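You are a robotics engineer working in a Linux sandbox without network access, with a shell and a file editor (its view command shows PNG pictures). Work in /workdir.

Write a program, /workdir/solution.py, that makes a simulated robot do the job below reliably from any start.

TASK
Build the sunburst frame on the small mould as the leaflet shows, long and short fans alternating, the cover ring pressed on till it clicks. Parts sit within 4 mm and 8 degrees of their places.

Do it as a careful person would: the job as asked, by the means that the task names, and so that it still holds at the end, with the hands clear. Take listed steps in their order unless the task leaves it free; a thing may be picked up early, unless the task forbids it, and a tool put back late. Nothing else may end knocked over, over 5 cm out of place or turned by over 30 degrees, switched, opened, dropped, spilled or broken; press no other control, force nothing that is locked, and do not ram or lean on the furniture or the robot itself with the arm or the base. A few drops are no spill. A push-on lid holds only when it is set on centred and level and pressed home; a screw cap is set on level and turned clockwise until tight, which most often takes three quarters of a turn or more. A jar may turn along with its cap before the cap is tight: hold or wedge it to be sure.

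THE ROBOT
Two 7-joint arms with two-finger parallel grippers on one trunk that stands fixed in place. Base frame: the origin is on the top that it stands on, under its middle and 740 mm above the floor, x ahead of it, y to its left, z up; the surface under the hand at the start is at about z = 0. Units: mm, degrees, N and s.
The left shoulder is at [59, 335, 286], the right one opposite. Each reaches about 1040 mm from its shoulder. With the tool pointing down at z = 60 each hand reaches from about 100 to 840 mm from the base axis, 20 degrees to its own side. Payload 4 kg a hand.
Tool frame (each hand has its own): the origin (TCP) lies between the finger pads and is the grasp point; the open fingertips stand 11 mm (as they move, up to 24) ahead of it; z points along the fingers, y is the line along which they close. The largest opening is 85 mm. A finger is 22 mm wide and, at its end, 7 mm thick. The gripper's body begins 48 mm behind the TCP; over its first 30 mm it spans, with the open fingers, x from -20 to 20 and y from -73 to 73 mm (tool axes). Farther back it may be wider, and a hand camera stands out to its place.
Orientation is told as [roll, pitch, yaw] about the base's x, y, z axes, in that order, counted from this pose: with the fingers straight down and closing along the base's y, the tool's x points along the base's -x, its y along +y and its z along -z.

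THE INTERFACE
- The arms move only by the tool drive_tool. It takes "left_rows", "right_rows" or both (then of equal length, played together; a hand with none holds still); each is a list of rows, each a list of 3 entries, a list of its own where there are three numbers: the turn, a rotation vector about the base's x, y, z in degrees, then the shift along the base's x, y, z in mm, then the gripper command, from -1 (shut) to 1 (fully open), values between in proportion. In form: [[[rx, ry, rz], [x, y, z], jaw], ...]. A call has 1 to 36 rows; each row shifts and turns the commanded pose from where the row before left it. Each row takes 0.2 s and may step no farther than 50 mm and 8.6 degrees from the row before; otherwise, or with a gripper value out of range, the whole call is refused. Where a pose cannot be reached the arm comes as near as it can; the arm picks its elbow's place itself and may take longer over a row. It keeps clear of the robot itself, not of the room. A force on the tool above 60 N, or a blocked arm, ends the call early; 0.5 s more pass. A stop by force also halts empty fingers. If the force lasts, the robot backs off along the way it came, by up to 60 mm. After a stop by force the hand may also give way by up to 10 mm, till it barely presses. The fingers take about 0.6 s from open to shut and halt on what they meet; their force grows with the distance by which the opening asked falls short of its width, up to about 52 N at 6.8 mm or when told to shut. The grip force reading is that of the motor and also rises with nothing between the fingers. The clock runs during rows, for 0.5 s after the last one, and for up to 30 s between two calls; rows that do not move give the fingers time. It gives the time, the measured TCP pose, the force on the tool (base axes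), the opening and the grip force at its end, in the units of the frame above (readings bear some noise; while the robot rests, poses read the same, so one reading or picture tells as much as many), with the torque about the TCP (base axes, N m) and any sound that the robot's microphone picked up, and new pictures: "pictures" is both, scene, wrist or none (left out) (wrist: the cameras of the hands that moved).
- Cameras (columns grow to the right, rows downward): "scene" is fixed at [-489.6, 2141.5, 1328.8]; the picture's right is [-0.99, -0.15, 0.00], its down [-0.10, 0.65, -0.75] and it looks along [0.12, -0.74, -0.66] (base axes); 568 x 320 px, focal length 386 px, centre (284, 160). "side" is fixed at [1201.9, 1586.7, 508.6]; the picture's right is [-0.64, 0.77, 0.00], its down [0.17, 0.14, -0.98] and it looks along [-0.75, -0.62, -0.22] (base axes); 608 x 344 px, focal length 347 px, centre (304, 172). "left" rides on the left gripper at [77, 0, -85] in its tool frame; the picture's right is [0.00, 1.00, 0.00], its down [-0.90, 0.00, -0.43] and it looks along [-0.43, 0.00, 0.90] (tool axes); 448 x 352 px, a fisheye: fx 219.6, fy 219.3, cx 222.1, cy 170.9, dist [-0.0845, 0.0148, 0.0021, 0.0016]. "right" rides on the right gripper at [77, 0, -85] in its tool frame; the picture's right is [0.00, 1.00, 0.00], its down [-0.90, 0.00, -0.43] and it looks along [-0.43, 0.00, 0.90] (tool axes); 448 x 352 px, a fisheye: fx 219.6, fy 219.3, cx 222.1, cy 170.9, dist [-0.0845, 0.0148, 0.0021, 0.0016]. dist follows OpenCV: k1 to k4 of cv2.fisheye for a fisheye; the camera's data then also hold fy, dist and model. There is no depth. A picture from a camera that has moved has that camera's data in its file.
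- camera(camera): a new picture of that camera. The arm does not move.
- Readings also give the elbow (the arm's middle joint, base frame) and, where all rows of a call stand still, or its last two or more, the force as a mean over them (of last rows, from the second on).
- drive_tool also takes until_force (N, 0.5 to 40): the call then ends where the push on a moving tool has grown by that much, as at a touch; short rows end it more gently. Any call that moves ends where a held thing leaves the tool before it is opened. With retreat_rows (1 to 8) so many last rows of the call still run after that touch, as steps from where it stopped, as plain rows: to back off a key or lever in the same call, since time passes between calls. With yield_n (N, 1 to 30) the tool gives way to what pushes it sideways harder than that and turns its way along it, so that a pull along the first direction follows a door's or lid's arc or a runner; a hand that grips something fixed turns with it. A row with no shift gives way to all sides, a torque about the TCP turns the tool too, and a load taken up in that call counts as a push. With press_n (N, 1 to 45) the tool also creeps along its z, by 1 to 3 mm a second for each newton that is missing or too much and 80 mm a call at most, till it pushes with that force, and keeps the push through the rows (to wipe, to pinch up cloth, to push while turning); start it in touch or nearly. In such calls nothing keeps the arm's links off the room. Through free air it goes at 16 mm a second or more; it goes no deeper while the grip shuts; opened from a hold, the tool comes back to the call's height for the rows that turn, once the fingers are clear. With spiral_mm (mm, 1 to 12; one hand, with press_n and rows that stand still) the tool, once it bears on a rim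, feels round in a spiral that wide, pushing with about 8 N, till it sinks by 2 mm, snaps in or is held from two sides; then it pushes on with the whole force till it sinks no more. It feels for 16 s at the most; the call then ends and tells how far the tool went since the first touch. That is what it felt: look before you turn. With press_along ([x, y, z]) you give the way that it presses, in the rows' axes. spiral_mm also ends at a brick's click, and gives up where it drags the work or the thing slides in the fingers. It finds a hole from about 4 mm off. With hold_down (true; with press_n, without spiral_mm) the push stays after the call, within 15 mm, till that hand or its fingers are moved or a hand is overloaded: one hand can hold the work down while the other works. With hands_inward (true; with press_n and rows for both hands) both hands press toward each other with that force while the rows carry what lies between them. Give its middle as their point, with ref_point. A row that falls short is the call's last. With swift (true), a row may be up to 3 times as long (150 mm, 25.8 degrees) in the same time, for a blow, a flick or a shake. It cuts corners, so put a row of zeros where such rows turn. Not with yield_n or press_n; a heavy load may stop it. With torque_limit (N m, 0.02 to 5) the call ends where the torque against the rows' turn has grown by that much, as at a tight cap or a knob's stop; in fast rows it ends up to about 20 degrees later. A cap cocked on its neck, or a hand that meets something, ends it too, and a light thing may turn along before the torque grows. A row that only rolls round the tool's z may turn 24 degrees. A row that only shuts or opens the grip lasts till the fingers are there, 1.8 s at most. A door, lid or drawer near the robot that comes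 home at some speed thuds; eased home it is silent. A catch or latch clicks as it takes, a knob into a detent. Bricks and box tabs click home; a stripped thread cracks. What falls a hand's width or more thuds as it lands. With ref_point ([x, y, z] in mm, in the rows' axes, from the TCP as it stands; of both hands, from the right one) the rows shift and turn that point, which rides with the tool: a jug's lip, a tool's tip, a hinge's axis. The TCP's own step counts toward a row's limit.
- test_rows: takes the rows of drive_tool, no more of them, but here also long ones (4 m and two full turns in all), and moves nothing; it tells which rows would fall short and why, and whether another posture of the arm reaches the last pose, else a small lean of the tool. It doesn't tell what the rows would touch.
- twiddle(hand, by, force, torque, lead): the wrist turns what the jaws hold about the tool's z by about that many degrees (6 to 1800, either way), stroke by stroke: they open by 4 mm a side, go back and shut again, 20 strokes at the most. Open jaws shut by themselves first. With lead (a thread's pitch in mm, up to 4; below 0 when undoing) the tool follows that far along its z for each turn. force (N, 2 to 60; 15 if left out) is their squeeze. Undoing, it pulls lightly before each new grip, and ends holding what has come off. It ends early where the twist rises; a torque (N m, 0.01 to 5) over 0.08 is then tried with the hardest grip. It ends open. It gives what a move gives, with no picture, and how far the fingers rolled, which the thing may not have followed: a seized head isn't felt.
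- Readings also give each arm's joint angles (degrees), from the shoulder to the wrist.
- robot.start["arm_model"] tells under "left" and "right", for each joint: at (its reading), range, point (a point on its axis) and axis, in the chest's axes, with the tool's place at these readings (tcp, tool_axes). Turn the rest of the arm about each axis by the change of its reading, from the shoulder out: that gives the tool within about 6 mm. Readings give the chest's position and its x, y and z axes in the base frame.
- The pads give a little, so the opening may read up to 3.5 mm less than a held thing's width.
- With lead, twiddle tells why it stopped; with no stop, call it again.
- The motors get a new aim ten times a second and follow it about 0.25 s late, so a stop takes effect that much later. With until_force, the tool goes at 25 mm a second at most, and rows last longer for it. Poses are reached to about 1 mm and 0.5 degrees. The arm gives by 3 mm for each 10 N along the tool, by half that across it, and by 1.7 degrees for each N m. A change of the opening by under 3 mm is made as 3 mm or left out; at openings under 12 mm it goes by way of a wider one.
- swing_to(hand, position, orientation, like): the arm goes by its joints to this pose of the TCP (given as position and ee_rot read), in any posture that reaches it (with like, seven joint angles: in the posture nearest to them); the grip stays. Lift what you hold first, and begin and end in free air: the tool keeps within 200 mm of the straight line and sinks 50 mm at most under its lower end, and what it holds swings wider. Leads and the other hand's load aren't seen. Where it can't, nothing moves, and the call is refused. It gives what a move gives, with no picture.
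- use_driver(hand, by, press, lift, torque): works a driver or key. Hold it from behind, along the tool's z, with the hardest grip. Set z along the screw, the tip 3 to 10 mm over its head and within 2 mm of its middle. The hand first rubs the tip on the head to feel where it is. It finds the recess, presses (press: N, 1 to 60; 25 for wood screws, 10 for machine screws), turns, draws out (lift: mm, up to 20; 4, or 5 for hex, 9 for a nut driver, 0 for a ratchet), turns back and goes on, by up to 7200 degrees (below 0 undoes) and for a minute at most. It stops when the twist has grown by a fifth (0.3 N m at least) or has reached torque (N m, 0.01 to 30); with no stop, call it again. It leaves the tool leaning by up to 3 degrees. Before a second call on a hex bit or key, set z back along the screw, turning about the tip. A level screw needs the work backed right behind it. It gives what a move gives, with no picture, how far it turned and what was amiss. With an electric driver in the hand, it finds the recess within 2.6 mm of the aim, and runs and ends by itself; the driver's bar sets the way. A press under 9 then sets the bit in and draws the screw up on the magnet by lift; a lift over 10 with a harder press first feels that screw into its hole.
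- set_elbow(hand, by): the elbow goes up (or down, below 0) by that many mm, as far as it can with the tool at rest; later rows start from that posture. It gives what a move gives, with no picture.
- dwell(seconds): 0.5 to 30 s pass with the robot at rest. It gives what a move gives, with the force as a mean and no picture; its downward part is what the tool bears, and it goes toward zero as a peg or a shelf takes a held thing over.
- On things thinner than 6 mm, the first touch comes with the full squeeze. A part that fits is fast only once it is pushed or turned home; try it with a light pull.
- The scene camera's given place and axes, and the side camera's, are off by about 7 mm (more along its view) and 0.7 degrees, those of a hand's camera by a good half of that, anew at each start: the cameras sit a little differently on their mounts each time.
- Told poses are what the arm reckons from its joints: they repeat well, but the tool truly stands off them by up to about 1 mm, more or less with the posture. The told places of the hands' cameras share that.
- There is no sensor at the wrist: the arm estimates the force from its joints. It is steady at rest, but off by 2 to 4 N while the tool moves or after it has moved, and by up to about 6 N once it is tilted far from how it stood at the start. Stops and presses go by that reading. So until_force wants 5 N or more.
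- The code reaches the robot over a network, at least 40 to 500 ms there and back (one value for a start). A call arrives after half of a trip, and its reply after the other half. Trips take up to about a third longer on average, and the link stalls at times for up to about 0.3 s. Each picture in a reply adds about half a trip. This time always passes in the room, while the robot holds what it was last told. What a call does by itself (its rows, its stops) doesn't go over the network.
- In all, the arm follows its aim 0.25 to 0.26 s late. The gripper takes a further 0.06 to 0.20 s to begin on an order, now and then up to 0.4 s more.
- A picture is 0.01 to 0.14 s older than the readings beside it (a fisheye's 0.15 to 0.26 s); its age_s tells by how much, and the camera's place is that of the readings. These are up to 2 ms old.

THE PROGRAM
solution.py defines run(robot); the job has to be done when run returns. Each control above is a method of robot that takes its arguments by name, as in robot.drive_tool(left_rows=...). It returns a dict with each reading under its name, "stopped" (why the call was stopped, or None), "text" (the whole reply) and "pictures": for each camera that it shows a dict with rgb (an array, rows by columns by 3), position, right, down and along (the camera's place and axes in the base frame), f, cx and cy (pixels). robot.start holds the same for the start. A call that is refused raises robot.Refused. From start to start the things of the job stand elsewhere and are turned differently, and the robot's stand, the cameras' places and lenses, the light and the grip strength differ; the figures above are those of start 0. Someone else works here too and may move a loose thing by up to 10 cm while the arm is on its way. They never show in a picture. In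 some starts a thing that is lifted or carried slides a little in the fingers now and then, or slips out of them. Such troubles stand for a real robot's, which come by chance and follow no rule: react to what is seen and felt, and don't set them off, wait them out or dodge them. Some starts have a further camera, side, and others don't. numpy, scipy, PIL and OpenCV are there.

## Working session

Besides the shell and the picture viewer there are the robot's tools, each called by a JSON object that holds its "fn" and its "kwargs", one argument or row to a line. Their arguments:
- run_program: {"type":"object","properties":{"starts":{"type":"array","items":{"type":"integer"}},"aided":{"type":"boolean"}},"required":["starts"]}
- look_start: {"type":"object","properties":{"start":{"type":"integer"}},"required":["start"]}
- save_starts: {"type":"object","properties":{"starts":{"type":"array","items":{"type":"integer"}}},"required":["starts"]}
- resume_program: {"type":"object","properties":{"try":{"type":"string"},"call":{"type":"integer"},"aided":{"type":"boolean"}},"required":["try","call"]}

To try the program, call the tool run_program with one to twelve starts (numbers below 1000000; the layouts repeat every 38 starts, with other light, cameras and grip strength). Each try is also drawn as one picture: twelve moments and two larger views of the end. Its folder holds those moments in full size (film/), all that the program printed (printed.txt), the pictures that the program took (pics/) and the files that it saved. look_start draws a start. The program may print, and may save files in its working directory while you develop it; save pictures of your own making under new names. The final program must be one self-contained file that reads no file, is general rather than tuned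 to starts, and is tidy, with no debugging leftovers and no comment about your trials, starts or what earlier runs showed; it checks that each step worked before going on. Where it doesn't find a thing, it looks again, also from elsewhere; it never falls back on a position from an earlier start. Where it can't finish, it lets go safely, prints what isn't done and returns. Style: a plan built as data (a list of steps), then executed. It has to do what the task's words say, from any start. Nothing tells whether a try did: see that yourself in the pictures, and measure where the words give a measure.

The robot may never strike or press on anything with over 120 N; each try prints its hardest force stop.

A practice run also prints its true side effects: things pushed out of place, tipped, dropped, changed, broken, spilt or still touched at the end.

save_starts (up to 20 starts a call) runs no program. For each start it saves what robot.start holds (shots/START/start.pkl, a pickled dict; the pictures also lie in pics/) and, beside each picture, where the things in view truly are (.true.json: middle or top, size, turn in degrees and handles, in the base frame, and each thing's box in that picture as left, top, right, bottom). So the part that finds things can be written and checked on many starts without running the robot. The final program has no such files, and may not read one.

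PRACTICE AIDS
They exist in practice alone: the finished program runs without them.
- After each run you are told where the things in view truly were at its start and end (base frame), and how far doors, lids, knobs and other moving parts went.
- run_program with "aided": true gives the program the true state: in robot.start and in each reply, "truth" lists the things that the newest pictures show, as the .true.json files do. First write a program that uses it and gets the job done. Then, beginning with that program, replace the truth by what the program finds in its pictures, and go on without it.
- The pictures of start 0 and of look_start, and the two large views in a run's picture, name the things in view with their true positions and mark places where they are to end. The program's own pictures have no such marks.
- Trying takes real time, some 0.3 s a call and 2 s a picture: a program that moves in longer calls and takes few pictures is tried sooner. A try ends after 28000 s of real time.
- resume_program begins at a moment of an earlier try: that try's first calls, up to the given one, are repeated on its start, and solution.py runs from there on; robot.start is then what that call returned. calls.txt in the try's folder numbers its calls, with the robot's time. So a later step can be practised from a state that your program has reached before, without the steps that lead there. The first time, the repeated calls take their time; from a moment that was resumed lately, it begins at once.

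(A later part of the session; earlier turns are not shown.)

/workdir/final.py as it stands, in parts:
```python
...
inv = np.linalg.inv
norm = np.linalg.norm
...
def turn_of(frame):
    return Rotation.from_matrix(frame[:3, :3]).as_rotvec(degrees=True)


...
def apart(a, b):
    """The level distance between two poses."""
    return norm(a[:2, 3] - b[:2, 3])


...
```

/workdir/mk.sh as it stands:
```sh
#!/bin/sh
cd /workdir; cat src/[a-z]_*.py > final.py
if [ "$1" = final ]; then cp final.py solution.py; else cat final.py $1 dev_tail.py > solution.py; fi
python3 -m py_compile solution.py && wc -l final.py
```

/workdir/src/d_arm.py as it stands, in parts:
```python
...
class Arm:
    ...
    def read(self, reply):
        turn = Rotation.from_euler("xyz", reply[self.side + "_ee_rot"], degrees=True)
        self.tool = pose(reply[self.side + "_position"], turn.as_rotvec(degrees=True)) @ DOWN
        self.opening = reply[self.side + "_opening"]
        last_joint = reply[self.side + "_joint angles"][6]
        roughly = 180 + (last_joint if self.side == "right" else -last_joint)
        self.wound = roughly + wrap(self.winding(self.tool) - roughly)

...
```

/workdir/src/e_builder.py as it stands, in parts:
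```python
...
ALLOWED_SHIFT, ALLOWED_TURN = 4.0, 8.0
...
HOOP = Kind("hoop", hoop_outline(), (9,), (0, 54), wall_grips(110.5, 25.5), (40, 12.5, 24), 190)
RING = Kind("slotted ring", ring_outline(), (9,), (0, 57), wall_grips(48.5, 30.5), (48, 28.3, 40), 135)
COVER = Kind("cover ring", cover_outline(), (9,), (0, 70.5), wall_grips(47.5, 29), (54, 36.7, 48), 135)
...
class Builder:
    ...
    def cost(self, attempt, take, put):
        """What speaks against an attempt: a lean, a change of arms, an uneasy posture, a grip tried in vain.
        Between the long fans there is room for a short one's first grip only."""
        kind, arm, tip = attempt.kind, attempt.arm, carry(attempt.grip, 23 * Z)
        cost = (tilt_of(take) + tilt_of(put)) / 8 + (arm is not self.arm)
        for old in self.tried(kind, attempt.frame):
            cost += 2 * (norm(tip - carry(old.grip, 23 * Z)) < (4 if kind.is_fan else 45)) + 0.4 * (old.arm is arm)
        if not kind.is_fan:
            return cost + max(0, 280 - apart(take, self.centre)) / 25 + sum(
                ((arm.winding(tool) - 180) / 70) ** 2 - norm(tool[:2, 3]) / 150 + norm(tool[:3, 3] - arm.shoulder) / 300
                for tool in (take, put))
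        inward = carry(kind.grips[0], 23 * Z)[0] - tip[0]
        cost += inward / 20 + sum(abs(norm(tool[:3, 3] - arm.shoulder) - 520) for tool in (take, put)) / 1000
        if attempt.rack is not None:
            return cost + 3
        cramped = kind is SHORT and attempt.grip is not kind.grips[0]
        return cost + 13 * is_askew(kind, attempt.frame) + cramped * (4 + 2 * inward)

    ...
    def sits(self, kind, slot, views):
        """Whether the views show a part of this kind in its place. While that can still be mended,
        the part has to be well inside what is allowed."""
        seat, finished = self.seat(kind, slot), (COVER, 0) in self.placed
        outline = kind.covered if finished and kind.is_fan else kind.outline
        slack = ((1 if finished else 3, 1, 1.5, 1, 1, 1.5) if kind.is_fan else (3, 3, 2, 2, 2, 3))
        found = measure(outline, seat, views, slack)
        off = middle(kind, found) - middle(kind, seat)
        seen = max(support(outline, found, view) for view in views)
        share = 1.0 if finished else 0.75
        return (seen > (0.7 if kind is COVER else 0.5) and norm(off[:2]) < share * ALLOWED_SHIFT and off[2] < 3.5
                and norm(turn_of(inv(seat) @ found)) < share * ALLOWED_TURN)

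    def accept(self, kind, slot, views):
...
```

View /workdir/runs/028_start408/film.png

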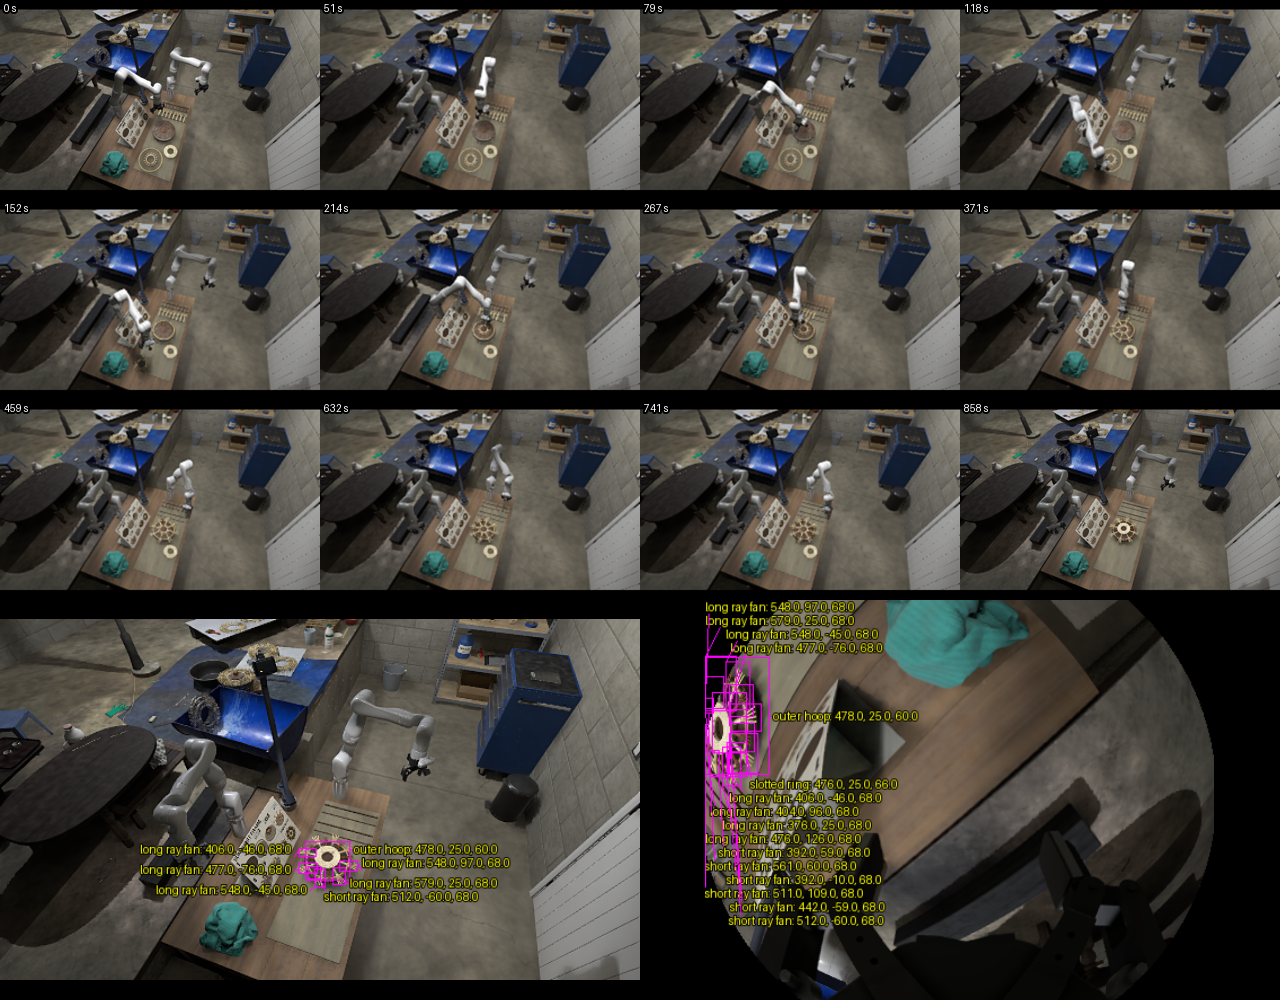

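```bash
cd /workdir && awk '/^find hoop/{f=1} /^find slotted/{exit} f' runs/028_start401/log.txt | grep -v 'camera {' | cut -c1-220; echo; echo =====189; awk '/^find hoop/{f=1} /^find slotted/{exit} f' runs/027_start189/log.txt | grep -v 'camera {' | cut -c1-220
```

```text
find hoop 0
  #45 t107 l n6 [509.7, 216.1, 360.6] [0.0, 0.3, 180.0] Fz -0.2 op 85.3  
  #46 t111 swing left [394.5, 552.9, 360.2] [-0.3, 0.0, 179.9] [-29.7, 11.9, 5.1, 83.2, -0.9, 84.8, 34.9] None
  #47 t114 r n12 [478.5, -358.3, 200.1] [-0.3, 0.1, -157.8] Fz 0.1 op 40.3  
   detect hoop 0.98[526.6 -341.0 10.2 y0.0 t0.0]
   measure far hoop [526.6 -341.0 10.2 y0.0 t0.0] d [ 1.9 -1.2 -0.5] [0. 0. 0.] sup 0.98
  #49 t117 r n10 [568.5, -443.4, 70.4] [0.1, 0.1, -157.3] Fz 2.0 op 40.3  
   measure find hoop [526.6 -341.1 9.7 y0.0 t0.0] d [-0.  -0.1 -0.5] [ 0.  0. -0.] sup 0.98 0.81
take hoop [526.6 -341.1 9.7 y0.0 t0.0] [42.3 -102.1 25.5 y22.5 t0.0] None
  #51 t118 r n2 [568.9, -443.3, 68.4] [0.1, 0.2, -157.3] Fz 0.4 op 40.3  
  #52 t121 r n9 until_force=8 [569.4, -443.3, 35.1] [0.0, 0.1, -157.8] Fz 0.6 op 40.3  
  #53 t122 r n2 [569.3, -443.3, 35.2] [0.0, 0.2, -157.8] Fz 0.6 op 12.0  
  #54 t123 r n4 [569.1, -443.3, 47.2] [0.1, 0.2, -157.8] Fz -0.6 op 12.0  
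put hoop 0 [-1.0 -110.7 25.5 y22.2 t0.2]
  #55 t125 r n16 [570.2, -429.2, 129.8] [0.2, 0.1, -157.9] Fz -1.4 op 0.0 stopped in row 4 (right hand): the held thing left the tool; the commanded pose is now the meas 
  ** setback stopped in row 4 (right hand): the held thing left the tool; the commanded pose is now the measured one
  !! put Setback('stopped in row 4 (right hand): the held thing left the tool; the commanded pose is now the measured one')
  #56 t126 r n2 [570.3, -428.8, 129.6] [0.1, 0.2, -157.8] Fz -1.2 op 23.9  
  #57 t128 r n4 [569.9, -429.1, 150.0] [0.1, 0.2, -157.8] Fz 0.6 op 23.9  
comb hoop 0 [ 528.24850919 -326.79877635  124.30733658]
  #58 t130 r n10 [553.4, -276.7, 274.9] [0.2, 0.0, -180.0] Fz 0.9 op 85.3  
  #60 t132 r n6 [553.0, -377.4, 275.0] [0.0, 0.0, 180.0] Fz -0.5 op 85.3  
  #62 t134 r n6 [478.3, -326.9, 275.2] [0.0, 0.0, 180.0] Fz 0.3 op 85.3  
   measure sits hoop [552.7 -17.2 53.2 y90.1 t4.1] d [ 2.2  1.4 -0.8] [ 1. -4.  0.] sup 0.38 0.33 0.29
  !! not seated hoop 0
note_strays hoop [ 528.24850919 -326.79877635  124.30733658]
   detect hoop 0.98[529.5 -346.6 10.4 y0.0 t0.0]
find hoop 0
  #64 t139 r n7 [483.2, -327.3, 200.0] [0.0, 0.0, 157.4] Fz -1.1 op 40.3  
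   detect hoop 0.98[530.0 -346.3 10.1 y0.0 t0.0]
   measure far hoop [530.0 -346.3 10.1 y-0.0 t0.0] d [ 0.5  0.3 -0.2] [ 0.  0. -0.] sup 0.98
  #66 t142 r n10 [487.6, -448.1, 69.8] [0.0, 0.0, 157.4] Fz 1.9 op 23.7  
   measure find hoop [529.9 -346.2 10.4 y0.0 t0.0] d [-0.   0.1  0.3] [0. 0. 0.] sup 0.98 0.15
comb hoop 0 [ 529.9088719  -346.19788633   10.44517852]
  #68 t145 r n13 [554.9, -295.6, 274.4] [0.0, 0.0, 179.8] Fz 0.5 op 84.8  
  #70 t147 r n6 [555.3, -396.5, 275.5] [0.0, 0.0, -179.7] Fz 1.2 op 84.8  
  #72 t149 r n6 [480.1, -346.2, 275.6] [0.0, 0.0, -179.7] Fz 0.5 op 84.8  
   measure sits hoop [552.8 -16.6 52.8 y90.1 t4.5] d [ 2.8  1.4 -1.2] [ 1.1 -4.4  0. ] sup 0.43 0.39 0.28
  !! not seated hoop 0
note_strays hoop [ 529.9088719  -346.19788633   10.44517852]
   detect hoop 0.98[508.5 -324.1 9.9 y0.0 t0.0]
  ** setback the hoop was not where it had been seen
  !! find Setback('the hoop was not where it had been seen')
find hoop 0
  #74 t153 r n7 [462.2, -343.6, 199.3] [0.1, -0.1, -157.7] Fz -0.7 op 40.3  
   detect hoop 0.98[509.0 -324.5 9.7 y0.0 t0.0]
   measure far hoop [509.0 -324.5 9.7 y0.0 t0.0] d [ 0.4 -0.3 -0.1] [0. 0. 0.] sup 0.98
  #76 t156 r n10 [551.6, -426.3, 69.9] [0.0, -0.1, -157.7] Fz 1.4 op 40.3  
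   measure find hoop [508.9 -324.7 9.5 y0.0 t0.0] d [-0.1 -0.2 -0.2] [0. 0. 0.] sup 0.98 0.79
take hoop [508.9 -324.7 9.5 y0.0 t0.0] [42.3 -102.1 25.5 y22.5 t0.0] None
  #78 t157 r n2 [551.6, -426.2, 68.3] [0.1, 0.0, -157.7] Fz 0.5 op 40.3  
  #79 t160 r n9 until_force=8 [551.3, -426.9, 49.3] [-0.1, -0.1, -157.2] Fz 1.6 op 40.8 stopped in row 8 (right hand): the force on the tool changed by as much as was asked; the comma 
  ** setback the fingers did not get around the hoop
  !! take Setback('the fingers did not get around the hoop')
  #80 t161 r n2 [551.4, -426.9, 49.2] [-0.1, -0.1, -157.2] Fz 0.5 op 23.7  
  #81 t162 r n4 [551.0, -426.4, 69.3] [-0.1, -0.1, -157.2] Fz 1.2 op 23.7  
comb hoop 0 [ 508.12162824 -324.51036483   43.99293617]
  #82 t165 r n12 [532.6, -274.1, 275.9] [0.1, 0.0, 180.0] Fz 1.4 op 85.3  
  #84 t167 r n6 [533.4, -373.9, 274.8] [0.1, 0.0, 180.0] Fz 1.6 op 85.3  
  #86 t169 r n6 [458.4, -324.8, 274.9] [0.1, 0.0, 180.0] Fz -0.6 op 85.3  
   measure sits hoop [552.3 -16.8 53.0 y90.1 t4.1] d [ 2.6  1.8 -1. ] [ 1.4 -3.9  0. ] sup 0.37 0.26 0.28
  !! not seated hoop 0
note_strays hoop [ 508.12162824 -324.51036483   43.99293617]
   detect hoop 0.98[508.6 -323.9 10.0 y-0.0 t0.0]
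find hoop 0
  #88 t174 r n7 [462.2, -304.3, 199.9] [-0.1, 0.1, 157.5] Fz 2.2 op 39.5  
   detect hoop 0.98[509.4 -324.3 10.0 y0.0 t0.0]
   measure far hoop [509.4 -324.3 10.0 y-0.0 t0.0] d [ 0.7 -0.4  0. ] [ 0.  0. -0.] sup 0.98
  #90 t176 r n10 [467.6, -427.0, 70.0] [-0.1, 0.1, 157.5] Fz -0.4 op 23.7  
   measure find hoop [509.3 -324.4 10.0 y-0.0 t0.0] d [-0.1 -0.  -0.1] [0. 0. 0.] sup 0.98 0.84
take hoop [509.3 -324.4 10.0 y-0.0 t0.0] [-42.3 -102.1 25.5 y-22.5 t0.0] None
  #92 t178 r n2 [467.2, -426.0, 69.1] [-0.1, 0.1, 157.5] Fz 0.5 op 23.7  
  #93 t180 r n9 until_force=8 [467.3, -426.6, 35.5] [-0.1, 0.1, 157.5] Fz 0.3 op 23.7  
  #94 t181 r n2 [467.3, -426.6, 35.4] [-0.1, 0.1, 157.5] Fz 0.6 op 12.0  
  #95 t183 r n4 [466.8, -426.4, 47.2] [0.0, 0.1, 157.5] Fz -1.1 op 12.0  
put hoop 0 [-0.4 -110.5 25.6 y-22.5 t0.1]
  #96 t187 r n16 [512.4, -121.5, 109.1] [-0.3, -0.1, 157.5] Fz -0.3 op 12.0  
   measure in_hand hoop [552.7 -19.9 86.0 y0.0 t0.0] d [-1.6 -0.8  2. ] [-0.3 -0.1  0. ] sup 0.80
  #98 t188 r n2 [513.4, -121.0, 104.6] [-0.3, -0.1, 157.5] Fz 0.6 op 12.0  
  #99 t192 r n16 until_force=6 [513.8, -121.0, 82.1] [-0.3, -0.1, 157.5] Fz -0.4 op 12.0  
  #100 t193 r n2 [513.8, -121.0, 82.1] [-0.3, -0.1, 157.5] Fz -0.1 op 23.7  
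  #101 t194 r n4 [513.4, -121.4, 102.5] [-0.3, -0.1, 157.5] Fz -0.3 op 23.7  
check hoop 0
  #102 t195 r n2 [513.9, -121.1, 128.0] [-0.3, 0.0, 157.5] Fz 1.1 op 23.7  
  #103 t197 r n9 [507.5, -0.3, 237.5] [-0.1, 0.0, 157.5] Fz 2.5 op 60.3  
   measure track mould [554.0 -19.2 57.0 y90.1 t0.0] d [0.2 0.1 0. ] [ 0.  0. -0.] sup 0.98
   measure sits hoop [554.1 -19.1 54.7 y90.1 t0.0] d [ 0.1 -0.1  0.7] [ 0.  0. -0.] sup 0.98

=====189
find hoop 0
  #45 t113 l n5 [473.2, 219.4, 360.6] [0.1, 0.0, 180.0] Fz 0.1 op 85.0  
  #46 t117 swing left [393.6, 553.9, 360.2] [0.3, 0.0, 179.9] [-30.0, 12.1, 5.5, 82.9, -1.4, 85.2, 35.6] None
  #47 t120 r n12 [487.5, -356.7, 201.8] [0.1, -0.1, -157.7] Fz -1.7 op 39.8  
   detect hoop 0.98[527.6 -339.7 9.9 y0.0 t0.0]
   measure far hoop [527.6 -339.7 9.9 y0.0 t0.0] d [-6.4 -1.9 -2.3] [0. 0. 0.] sup 0.98
  #49 t123 r n9 [569.1, -441.7, 70.3] [0.1, -0.1, -157.8] Fz 0.4 op 39.8  
   measure find hoop [527.6 -339.7 9.9 y0.0 t0.0] d [-0.1 -0.  -0.1] [0. 0. 0.] sup 0.98 0.17
comb hoop 0 [ 527.55097463 -339.73814984    9.87820113]
  #51 t127 r n12 [552.8, -289.1, 275.3] [-0.1, 0.0, 179.9] Fz 0.3 op 85.0  
  #53 t129 r n6 [552.8, -390.0, 274.3] [-0.1, 0.0, 180.0] Fz 0.1 op 85.0  
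  #55 t131 r n6 [477.7, -339.6, 274.8] [-0.1, 0.0, 180.0] Fz -1.0 op 85.0  
   measure sits hoop [555.8 -16.3 52.9 y90.1 t4.0] d [ 2.7 -0.7 -1.1] [ 0.9 -3.9  0. ] sup 0.32 0.33 0.18
  !! not seated hoop 0
note_strays hoop [ 527.55097463 -339.73814984    9.87820113]
   detect hoop 0.98[512.4 -312.8 10.4 y-0.0 t0.0]
  ** setback the hoop was not where it had been seen
  !! find Setback('the hoop was not where it had been seen')
find hoop 0
  #57 t136 r n7 [466.0, -332.2, 200.4] [0.0, 0.1, -157.5] Fz -1.0 op 40.2  
   detect hoop 0.98[512.5 -313.2 10.2 y0.0 t0.0]
   measure far hoop [512.5 -313.2 10.2 y0.0 t0.0] d [ 0.1 -0.5 -0.1] [0. 0. 0.] sup 0.98
  #59 t139 r n10 [554.6, -415.5, 70.9] [0.0, 0.1, -157.5] Fz -0.4 op 40.2  
   measure find hoop [512.6 -313.2 10.0 y0.0 t0.0] d [ 0.1 -0.  -0.2] [0. 0. 0.] sup 0.98 0.79
take hoop [512.6 -313.2 10.0 y0.0 t0.0] [42.3 -102.1 25.5 y22.5 t0.0] None
  #61 t141 r n2 [555.1, -415.4, 69.0] [0.0, 0.1, -157.5] Fz -0.9 op 40.2  
  #62 t143 r n9 until_force=8 [555.4, -415.6, 49.2] [0.0, 0.1, -157.5] Fz 0.5 op 40.2 stopped in row 8 (right hand): the force on the tool changed by as much as was asked; the comma 
  ** setback the fingers did not get around the hoop
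  !! take Setback('the fingers did not get around the hoop')
  #63 t145 r n2 [556.3, -415.7, 50.9] [0.0, 0.1, -157.5] Fz 2.6 op 24.2  
  #64 t146 r n4 [555.1, -415.7, 69.1] [0.0, 0.1, -157.5] Fz -0.5 op 24.2  
comb hoop 0 [ 512.85459879 -313.59428      43.60003884]
  #65 t149 r n12 [537.6, -262.7, 275.4] [0.1, 0.1, 180.0] Fz -0.6 op 85.0  
  #67 t152 r n6 [537.2, -363.3, 275.2] [0.0, 0.1, -180.0] Fz 0.0 op 85.0  
  #69 t154 r n6 [463.4, -313.4, 274.3] [0.1, 0.1, -180.0] Fz 0.0 op 85.0  
   measure sits hoop [555.3 -16.0 52.9 y90.1 t4.0] d [ 2.9 -0.3 -1.1] [ 1.2 -3.9  0. ] sup 0.36 0.29 0.21
  !! not seated hoop 0
note_strays hoop [ 512.85459879 -313.59428      43.60003884]
   detect hoop 0.98[512.4 -312.8 10.5 y-0.0 t0.0]
find hoop 0
  #71 t159 r n7 [465.6, -294.1, 200.9] [-0.2, -0.3, 157.5] Fz -0.6 op 40.6  
   detect hoop 0.95[512.0 -312.8 10.3 y0.0 t0.0]
   measure far hoop [512.0 -312.8 10.3 y0.0 t0.0] d [-0.4  0.  -0.2] [0. 0. 0.] sup 0.95
  #73 t162 r n10 [469.4, -414.5, 70.4] [-0.1, 0.1, 157.7] Fz -1.3 op 23.8  
   measure find hoop [512.5 -313.5 10.6 y0.0 t0.0] d [ 0.5 -0.7  0.3] [0. 0. 0.] sup 0.98 0.84
take hoop [512.5 -313.5 10.6 y0.0 t0.0] [-42.3 -102.1 25.5 y-22.5 t0.0] None
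  #75 t164 r n2 [470.5, -415.3, 68.8] [-0.1, 0.1, 157.7] Fz -0.8 op 23.8  
  #76 t166 r n9 until_force=8 [470.3, -415.8, 35.9] [-0.1, 0.1, 157.7] Fz -0.6 op 23.8  
  #77 t168 r n2 [470.4, -415.8, 36.0] [0.4, 0.0, 157.6] Fz 0.0 op 12.1  
  #78 t169 r n4 [469.9, -415.7, 47.8] [0.4, 0.0, 157.7] Fz -1.2 op 12.1  
put hoop 0 [-0.1 -110.8 24.6 y-22.4 t0.4]
  #79 t173 r n15 [512.7, -121.4, 109.5] [0.1, 0.0, 157.7] Fz -0.5 op 12.1  
   measure in_hand hoop [554.9 -19.5 84.4 y0.1 t0.0] d [ 0.2 -0.6 -0.2] [-0.3  0.1  0. ] sup 0.77
  #81 t174 r n2 [512.8, -121.7, 106.8] [0.1, 0.0, 157.7] Fz -0.4 op 12.1  
  #82 t179 r n22 until_force=6 [513.2, -121.2, 80.9] [0.1, 0.0, 157.7] Fz 0.9 op 12.1 stopped in row 21 (right hand): the force on the tool changed by as much as was asked; the comm 
  #83 t181 r n2 [513.2, -121.3, 80.8] [0.1, 0.0, 157.7] Fz 0.0 op 23.8  
  #84 t182 r n4 [513.1, -121.1, 101.3] [0.1, 0.0, 157.7] Fz -0.4 op 23.8  
check hoop 0
  #85 t183 r n2 [512.5, -121.3, 126.2] [0.1, 0.0, 157.7] Fz -1.7 op 23.8  
  #86 t186 r n9 [509.0, 0.4, 236.5] [0.1, 0.0, 157.7] Fz 0.3 op 60.8  
   measure track mould [554.7 -19.2 57.0 y90.1 t0.0] d [-0.2  0.4  0. ] [0. 0. 0.] sup 0.98
   measure sits hoop [555.1 -19.3 54.5 y90.1 t0.0] d [-0.1 -0.4  0.5] [ 0.  0. -0.] sup 0.97
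```

```bash
cd /workdir && cat > t37.py <<'EOF'
import glob,re,collections,numpy as np
st=collections.defaultdict(list)
for f in sorted(glob.glob('runs/0[12]*_start*/log.txt')):
    n=int(f.split('/')[1][:3])
    if n<17: continue
    L=open(f).read().split('\n')
    ctx=''
    fin=False
    for i,l in enumerate(L):
        m=re.match(r'(comb|check|inspect|press|confirm|audit)\b',l)
        if m: ctx=m.group(1)
        if l.startswith('press') or 'press_n' in l: fin=True
        m=re.match(r'\s+measure sits (.+?) \[(.*?)\] d \[(.*?)\] \[(.*?)\] sup (.*)',l)
        if m:
            sup=max(map(float,m.group(5).split()))
            d=np.array(m.group(3).split(),float); t=np.array(m.group(4).split(),float)
            bad='not seated' in L[i+1]
            st[(m.group(1),ctx,fin,bad)].append((sup,np.hypot(*d[:2]),np.linalg.norm(t),f.split('/')[1],i+1))
for k in sorted(st):
    v=st[k]; s=np.array([x[0] for x in v])
    print(k,len(v),'sup min/5%/med/max',np.round([s.min(),np.percentile(s,5),np.median(s),s.max()],2))
    if k[3] and k[1]=='comb':
        print('     ',[(x[0],round(x[1],1),round(x[2],1),x[3]) for x in sorted(v,reverse=True)[:5]])
    if not k[3] and k[1]=='comb':
        print('     ACCEPTED',[(x[0],round(x[1],1),round(x[2],1),x[3],x[4]) for x in sorted(v)[:8]])
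EOF
python3 t37.py
```

```text
('cover ring', 'check', False, False) 89 sup min/5%/med/max [0.81 0.88 0.97 0.98]
('cover ring', 'comb', False, False) 1 sup min/5%/med/max [0.53 0.53 0.53 0.53]
     ACCEPTED [(0.53, np.float64(1.3), np.float64(0.0), '018_start126', 1232)]
('cover ring', 'comb', False, True) 6 sup min/5%/med/max [0.16 0.16 0.39 0.52]
      [(0.52, np.float64(2.1), np.float64(4.6), '028_start402'), (0.51, np.float64(2.1), np.float64(4.2), '021_start179'), (0.46, np.float64(1.6), np.float64(4.5), '017_start105'), (0.32, np.float64(1.0), np.float64(0.0), '017_start82'), (0.17, np.float64(1.6), np.float64(0.0), '018_start128')]
('cover ring', 'inspect', True, False) 89 sup min/5%/med/max [0.96 0.96 0.98 0.98]
('hoop', 'check', False, False) 95 sup min/5%/med/max [0.92 0.95 0.98 0.98]
('hoop', 'comb', False, False) 1 sup min/5%/med/max [0.98 0.98 0.98 0.98]
     ACCEPTED [(0.98, np.float64(2.0), np.float64(0.0), '018_start142', 74)]
('hoop', 'comb', False, True) 22 sup min/5%/med/max [0.27 0.3  0.35 0.98]
      [(0.98, np.float64(3.7), np.float64(0.0), '018_start117'), (0.43, np.float64(3.1), np.float64(4.5), '028_start401'), (0.42, np.float64(2.6), np.float64(4.3), '017_start106'), (0.41, np.float64(3.2), np.float64(0.0), '026_start256'), (0.39, np.float64(2.6), np.float64(4.0), '017_start80')]
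('hoop', 'inspect', False, False) 57 sup min/5%/med/max [0.72 0.75 0.81 0.93]
('hoop', 'inspect', False, True) 13 sup min/5%/med/max [0.19 0.19 0.23 0.98]
('hoop', 'inspect', True, False) 88 sup min/5%/med/max [0.73 0.75 0.81 0.89]
('hoop', 'inspect', True, True) 1 sup min/5%/med/max [0.8 0.8 0.8 0.8]
('long fan', 'check', False, False) 789 sup min/5%/med/max [0.63 0.82 0.93 0.96]
('long fan', 'check', False, True) 5 sup min/5%/med/max [0.18 0.2  0.28 0.92]
('long fan', 'comb', False, False) 1 sup min/5%/med/max [0.85 0.85 0.85 0.85]
     ACCEPTED [(0.85, np.float64(0.8), np.float64(0.8), '018_start128', 545)]
('long fan', 'comb', False, True) 60 sup min/5%/med/max [0.   0.   0.18 0.87]
      [(0.87, np.float64(4.4), np.float64(1.5), '018_start145'), (0.84, np.float64(7.8), np.float64(4.9), '018_start126'), (0.38, np.float64(4.7), np.float64(2.1), '017_start106'), (0.37, np.float64(4.1), np.float64(4.6), '018_start114'), (0.36, np.float64(2.7), np.float64(2.0), '018_start145')]
('long fan', 'inspect', False, False) 909 sup min/5%/med/max [0.57 0.88 0.94 0.96]
('long fan', 'inspect', False, True) 34 sup min/5%/med/max [0.09 0.13 0.86 0.96]
('long fan', 'inspect', True, False) 712 sup min/5%/med/max [0.6  0.86 0.95 0.95]
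('short fan', 'check', False, False) 744 sup min/5%/med/max [0.54 0.66 0.82 0.96]
('short fan', 'check', False, True) 5 sup min/5%/med/max [0.38 0.39 0.91 0.94]
('short fan', 'comb', False, False) 2 sup min/5%/med/max [0.9  0.9  0.92 0.93]
     ACCEPTED [(0.9, np.float64(2.0), np.float64(3.0), '018_start133', 702), (0.93, np.float64(1.9), np.float64(2.0), '018_start126', 789)]
('short fan', 'comb', False, True) 69 sup min/5%/med/max [0.   0.   0.06 0.93]
      [(0.93, np.float64(3.8), np.float64(0.2), '021_start180'), (0.27, np.float64(0.6), np.float64(0.8), '021_start185'), (0.23, np.float64(0.9), np.float64(0.2), '018_start130'), (0.22, np.float64(0.6), np.float64(0.0), '021_start185'), (0.21, np.float64(1.5), np.float64(0.6), '021_start185')]
('short fan', 'inspect', False, False) 910 sup min/5%/med/max [0.77 0.86 0.91 0.96]
('short fan', 'inspect', False, True) 11 sup min/5%/med/max [0.01 0.01 0.07 0.91]
('short fan', 'inspect', True, False) 712 sup min/5%/med/max [0.58 0.86 0.95 0.95]
('slotted ring', 'check', False, False) 96 sup min/5%/med/max [0.91 0.94 0.96 0.99]
('slotted ring', 'comb', False, True) 14 sup min/5%/med/max [0.14 0.15 0.17 0.4 ]
      [(0.4, np.float64(0.8), np.float64(2.2), '018_start128'), (0.27, np.float64(4.6), np.float64(0.8), '017_start82'), (0.21, np.float64(4.6), np.float64(0.9), '027_start191'), (0.2, np.float64(4.7), np.float64(1.8), '019_start161'), (0.2, np.float64(1.2), np.float64(1.8), '028_start408')]
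```

```bash
cd /workdir && python3 - <<'EOF'
p='src/e_builder.py'
s=open(p).read()
def rep(a,b):
    global s
    assert s.count(a)==1,(a,s.count(a))
    s=s.replace(a,b)
rep("""        share = 1.0 if finished else 0.75
        return (seen > (0.7 if kind is COVER else 0.5) and norm(off[:2]) < share * ALLOWED_SHIFT and off[2] < 3.5
                and norm(turn_of(inv(seat) @ found)) < share * ALLOWED_TURN)
""","""        share = 1.0 if finished else 0.75
        return (seen > (0.5 if kind.is_fan or finished else 0.7) and norm(off[:2]) < share * ALLOWED_SHIFT
                and off[2] < 3.5 and norm(turn_of(inv(seat) @ found)) < share * ALLOWED_TURN)
""")
rep("""        Between the long fans there is room for a short one's first grip only.\"\"\"
""","""        A finger needs room between the hoop and the slotted ring that lies inside it. Between the long fans
        there is room for a short one's first grip only.\"\"\"
""")
rep("""        if not kind.is_fan:
            return cost + max(0, 280""","""        if kind is HOOP:
            cost += 2 * any(apart(take, ring.frame) < 97 for ring in self.sightings[RING])
        if not kind.is_fan:
            return cost + max(0, 280""")
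open(p,'w').write(s)
EOF
./mk.sh; awk 'length>120' final.py; grep -h -m3 'detect slotted ring' runs/028_start40[0-4]/log.txt | cut -c1-200; sed -n 1,60p off.py
```

```text
1167 final.py
   detect slotted ring 0.98[534.5 -338.1 8.6 y0.4 t0.0]
   detect slotted ring 0.96[527.9 -341.5 10.0 y-0.2 t0.0]
   detect slotted ring 0.91[525.6 -340.5 9.7 y-0.4 t0.0]
   detect slotted ring 0.97[529.0 -345.2 9.4 y0.3 t0.0]
   detect slotted ring 0.93[474.6 -343.1 14.3 y-0.1 t0.0]
   detect slotted ring 0.97[477.6 -342.1 9.4 y-0.0 t0.0]
   detect slotted ring 0.94[528.3 -346.0 10.3 y-0.0 t0.0]
   detect slotted ring 0.97[528.5 -341.3 9.2 y-0.3 t0.0]
   detect slotted ring 0.96[526.9 -333.5 10.0 y0.0 t0.0]
   detect slotted ring 0.96[526.9 -341.0 9.4 y-0.0 t0.0]
import glob,pickle,re,sys,os
exec(''.join(open(f).read() for f in sorted(glob.glob('/workdir/src/[a-z]_*.py'))))
class Run:
    def __init__(s,n,st='*'):
        s.dir=sorted(glob.glob(f'/workdir/runs/{n:03d}_start{st}'))[0]; s.rep=pickle.load(open(s.dir+'/replies.pkl','rb')); s.log=open(s.dir+'/log.txt').read().split('\n')
        s.mount={}
        for l in open(s.dir+'/printed.txt').read().split('\n')+s.log:
            m=re.match(r'(?:mount )?(left|right) \[(.*?)\] \[(.*?)\]',l)
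            if m: s.mount[m[1]]=pose(*[np.array(m[i].split(),float) for i in(2,3)])
        s.pics={int(os.path.basename(f).split('_')[0]):f for f in glob.glob(s.dir+'/pics/*.png')}
        s.cams=[i for i,r in enumerate(s.rep) if r[0]=='camera']; s.files=[s.pics[k] for k in sorted(s.pics) if k>0]
    def view(s,i):
        side=s.rep[i][1]['camera']; p=dict(s.rep[i][2]['pictures'][side]); p['rgb']=cv2.imread(s.files[s.cams.index(i)])[...,::-1]
        r=next(s.rep[j][2] for j in range(i,-1,-1) if side+'_position' in s.rep[j][2])
        tool=pose(r[side+'_position'],Rotation.from_euler('xyz',r[side+'_ee_rot'],degrees=True).as_rotvec(degrees=True))@DOWN
        v=View(p,tool,r[side+'_opening'],s.mount.get(side,np.eye(4))); v.rgb=p['rgb']; v.n=i; return v
    def measures(s,who,name=''):
        out=[];cam=None
        for l in s.log:
            m=re.match(r'  #(\d+) camera',l)
            if m: cam=int(m[1])
            m=re.match(r'   measure (\w+) ([a-z ]+) \[(\S+) (\S+) (\S+) y(\S+) t',l)
            if m and m[1]==who and name in m[2]: out.append((cam,next(k for k in KINDS if k.name==m[2]),level([float(m[i]) for i in(3,4,5)],float(m[6]))))
        return out
def draw(v,items=(),box=(0,0,448,352),s=2,gamma=1,text=''):
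    x0,y0,x1,y1=box; im=(255*(v.rgb/255.)**gamma).astype(np.uint8)
    im=cv2.resize(np.ascontiguousarray(im[y0:y1,x0:x1,::-1]),None,fx=s,fy=s,interpolation=cv2.INTER_CUBIC)
    for o,f in items:
        pts,_,seen=v.silhouette(o,f); e=v.edges(o,f,2.0); 
        for i,q in zip(e.expected,v.project(carry(f,pts[seen]))):
            ok=i in e.borne_out
            cv2.circle(im,tuple(np.rint((q-[x0,y0]+.5)*s-.5).astype(int).tolist()),1,(0,255,0) if ok else (255,0,255),-1)
    cv2.putText(im,f'{v.n} {text}',(3,12),0,.4,(0,255,255),1); return im
def sheet(ims,cols,out='v/a.png'):
    h=max(i.shape[0] for i in ims); w=max(i.shape[1] for i in ims); o=np.zeros((h*((len(ims)+cols-1)//cols),w*cols,3),np.uint8)
    for k,i in enumerate(ims): o[(k//cols)*h:(k//cols)*h+i.shape[0],(k%cols)*w:(k%cols)*w+i.shape[1]]=i
    cv2.imwrite('/workdir/'+out,o)
```

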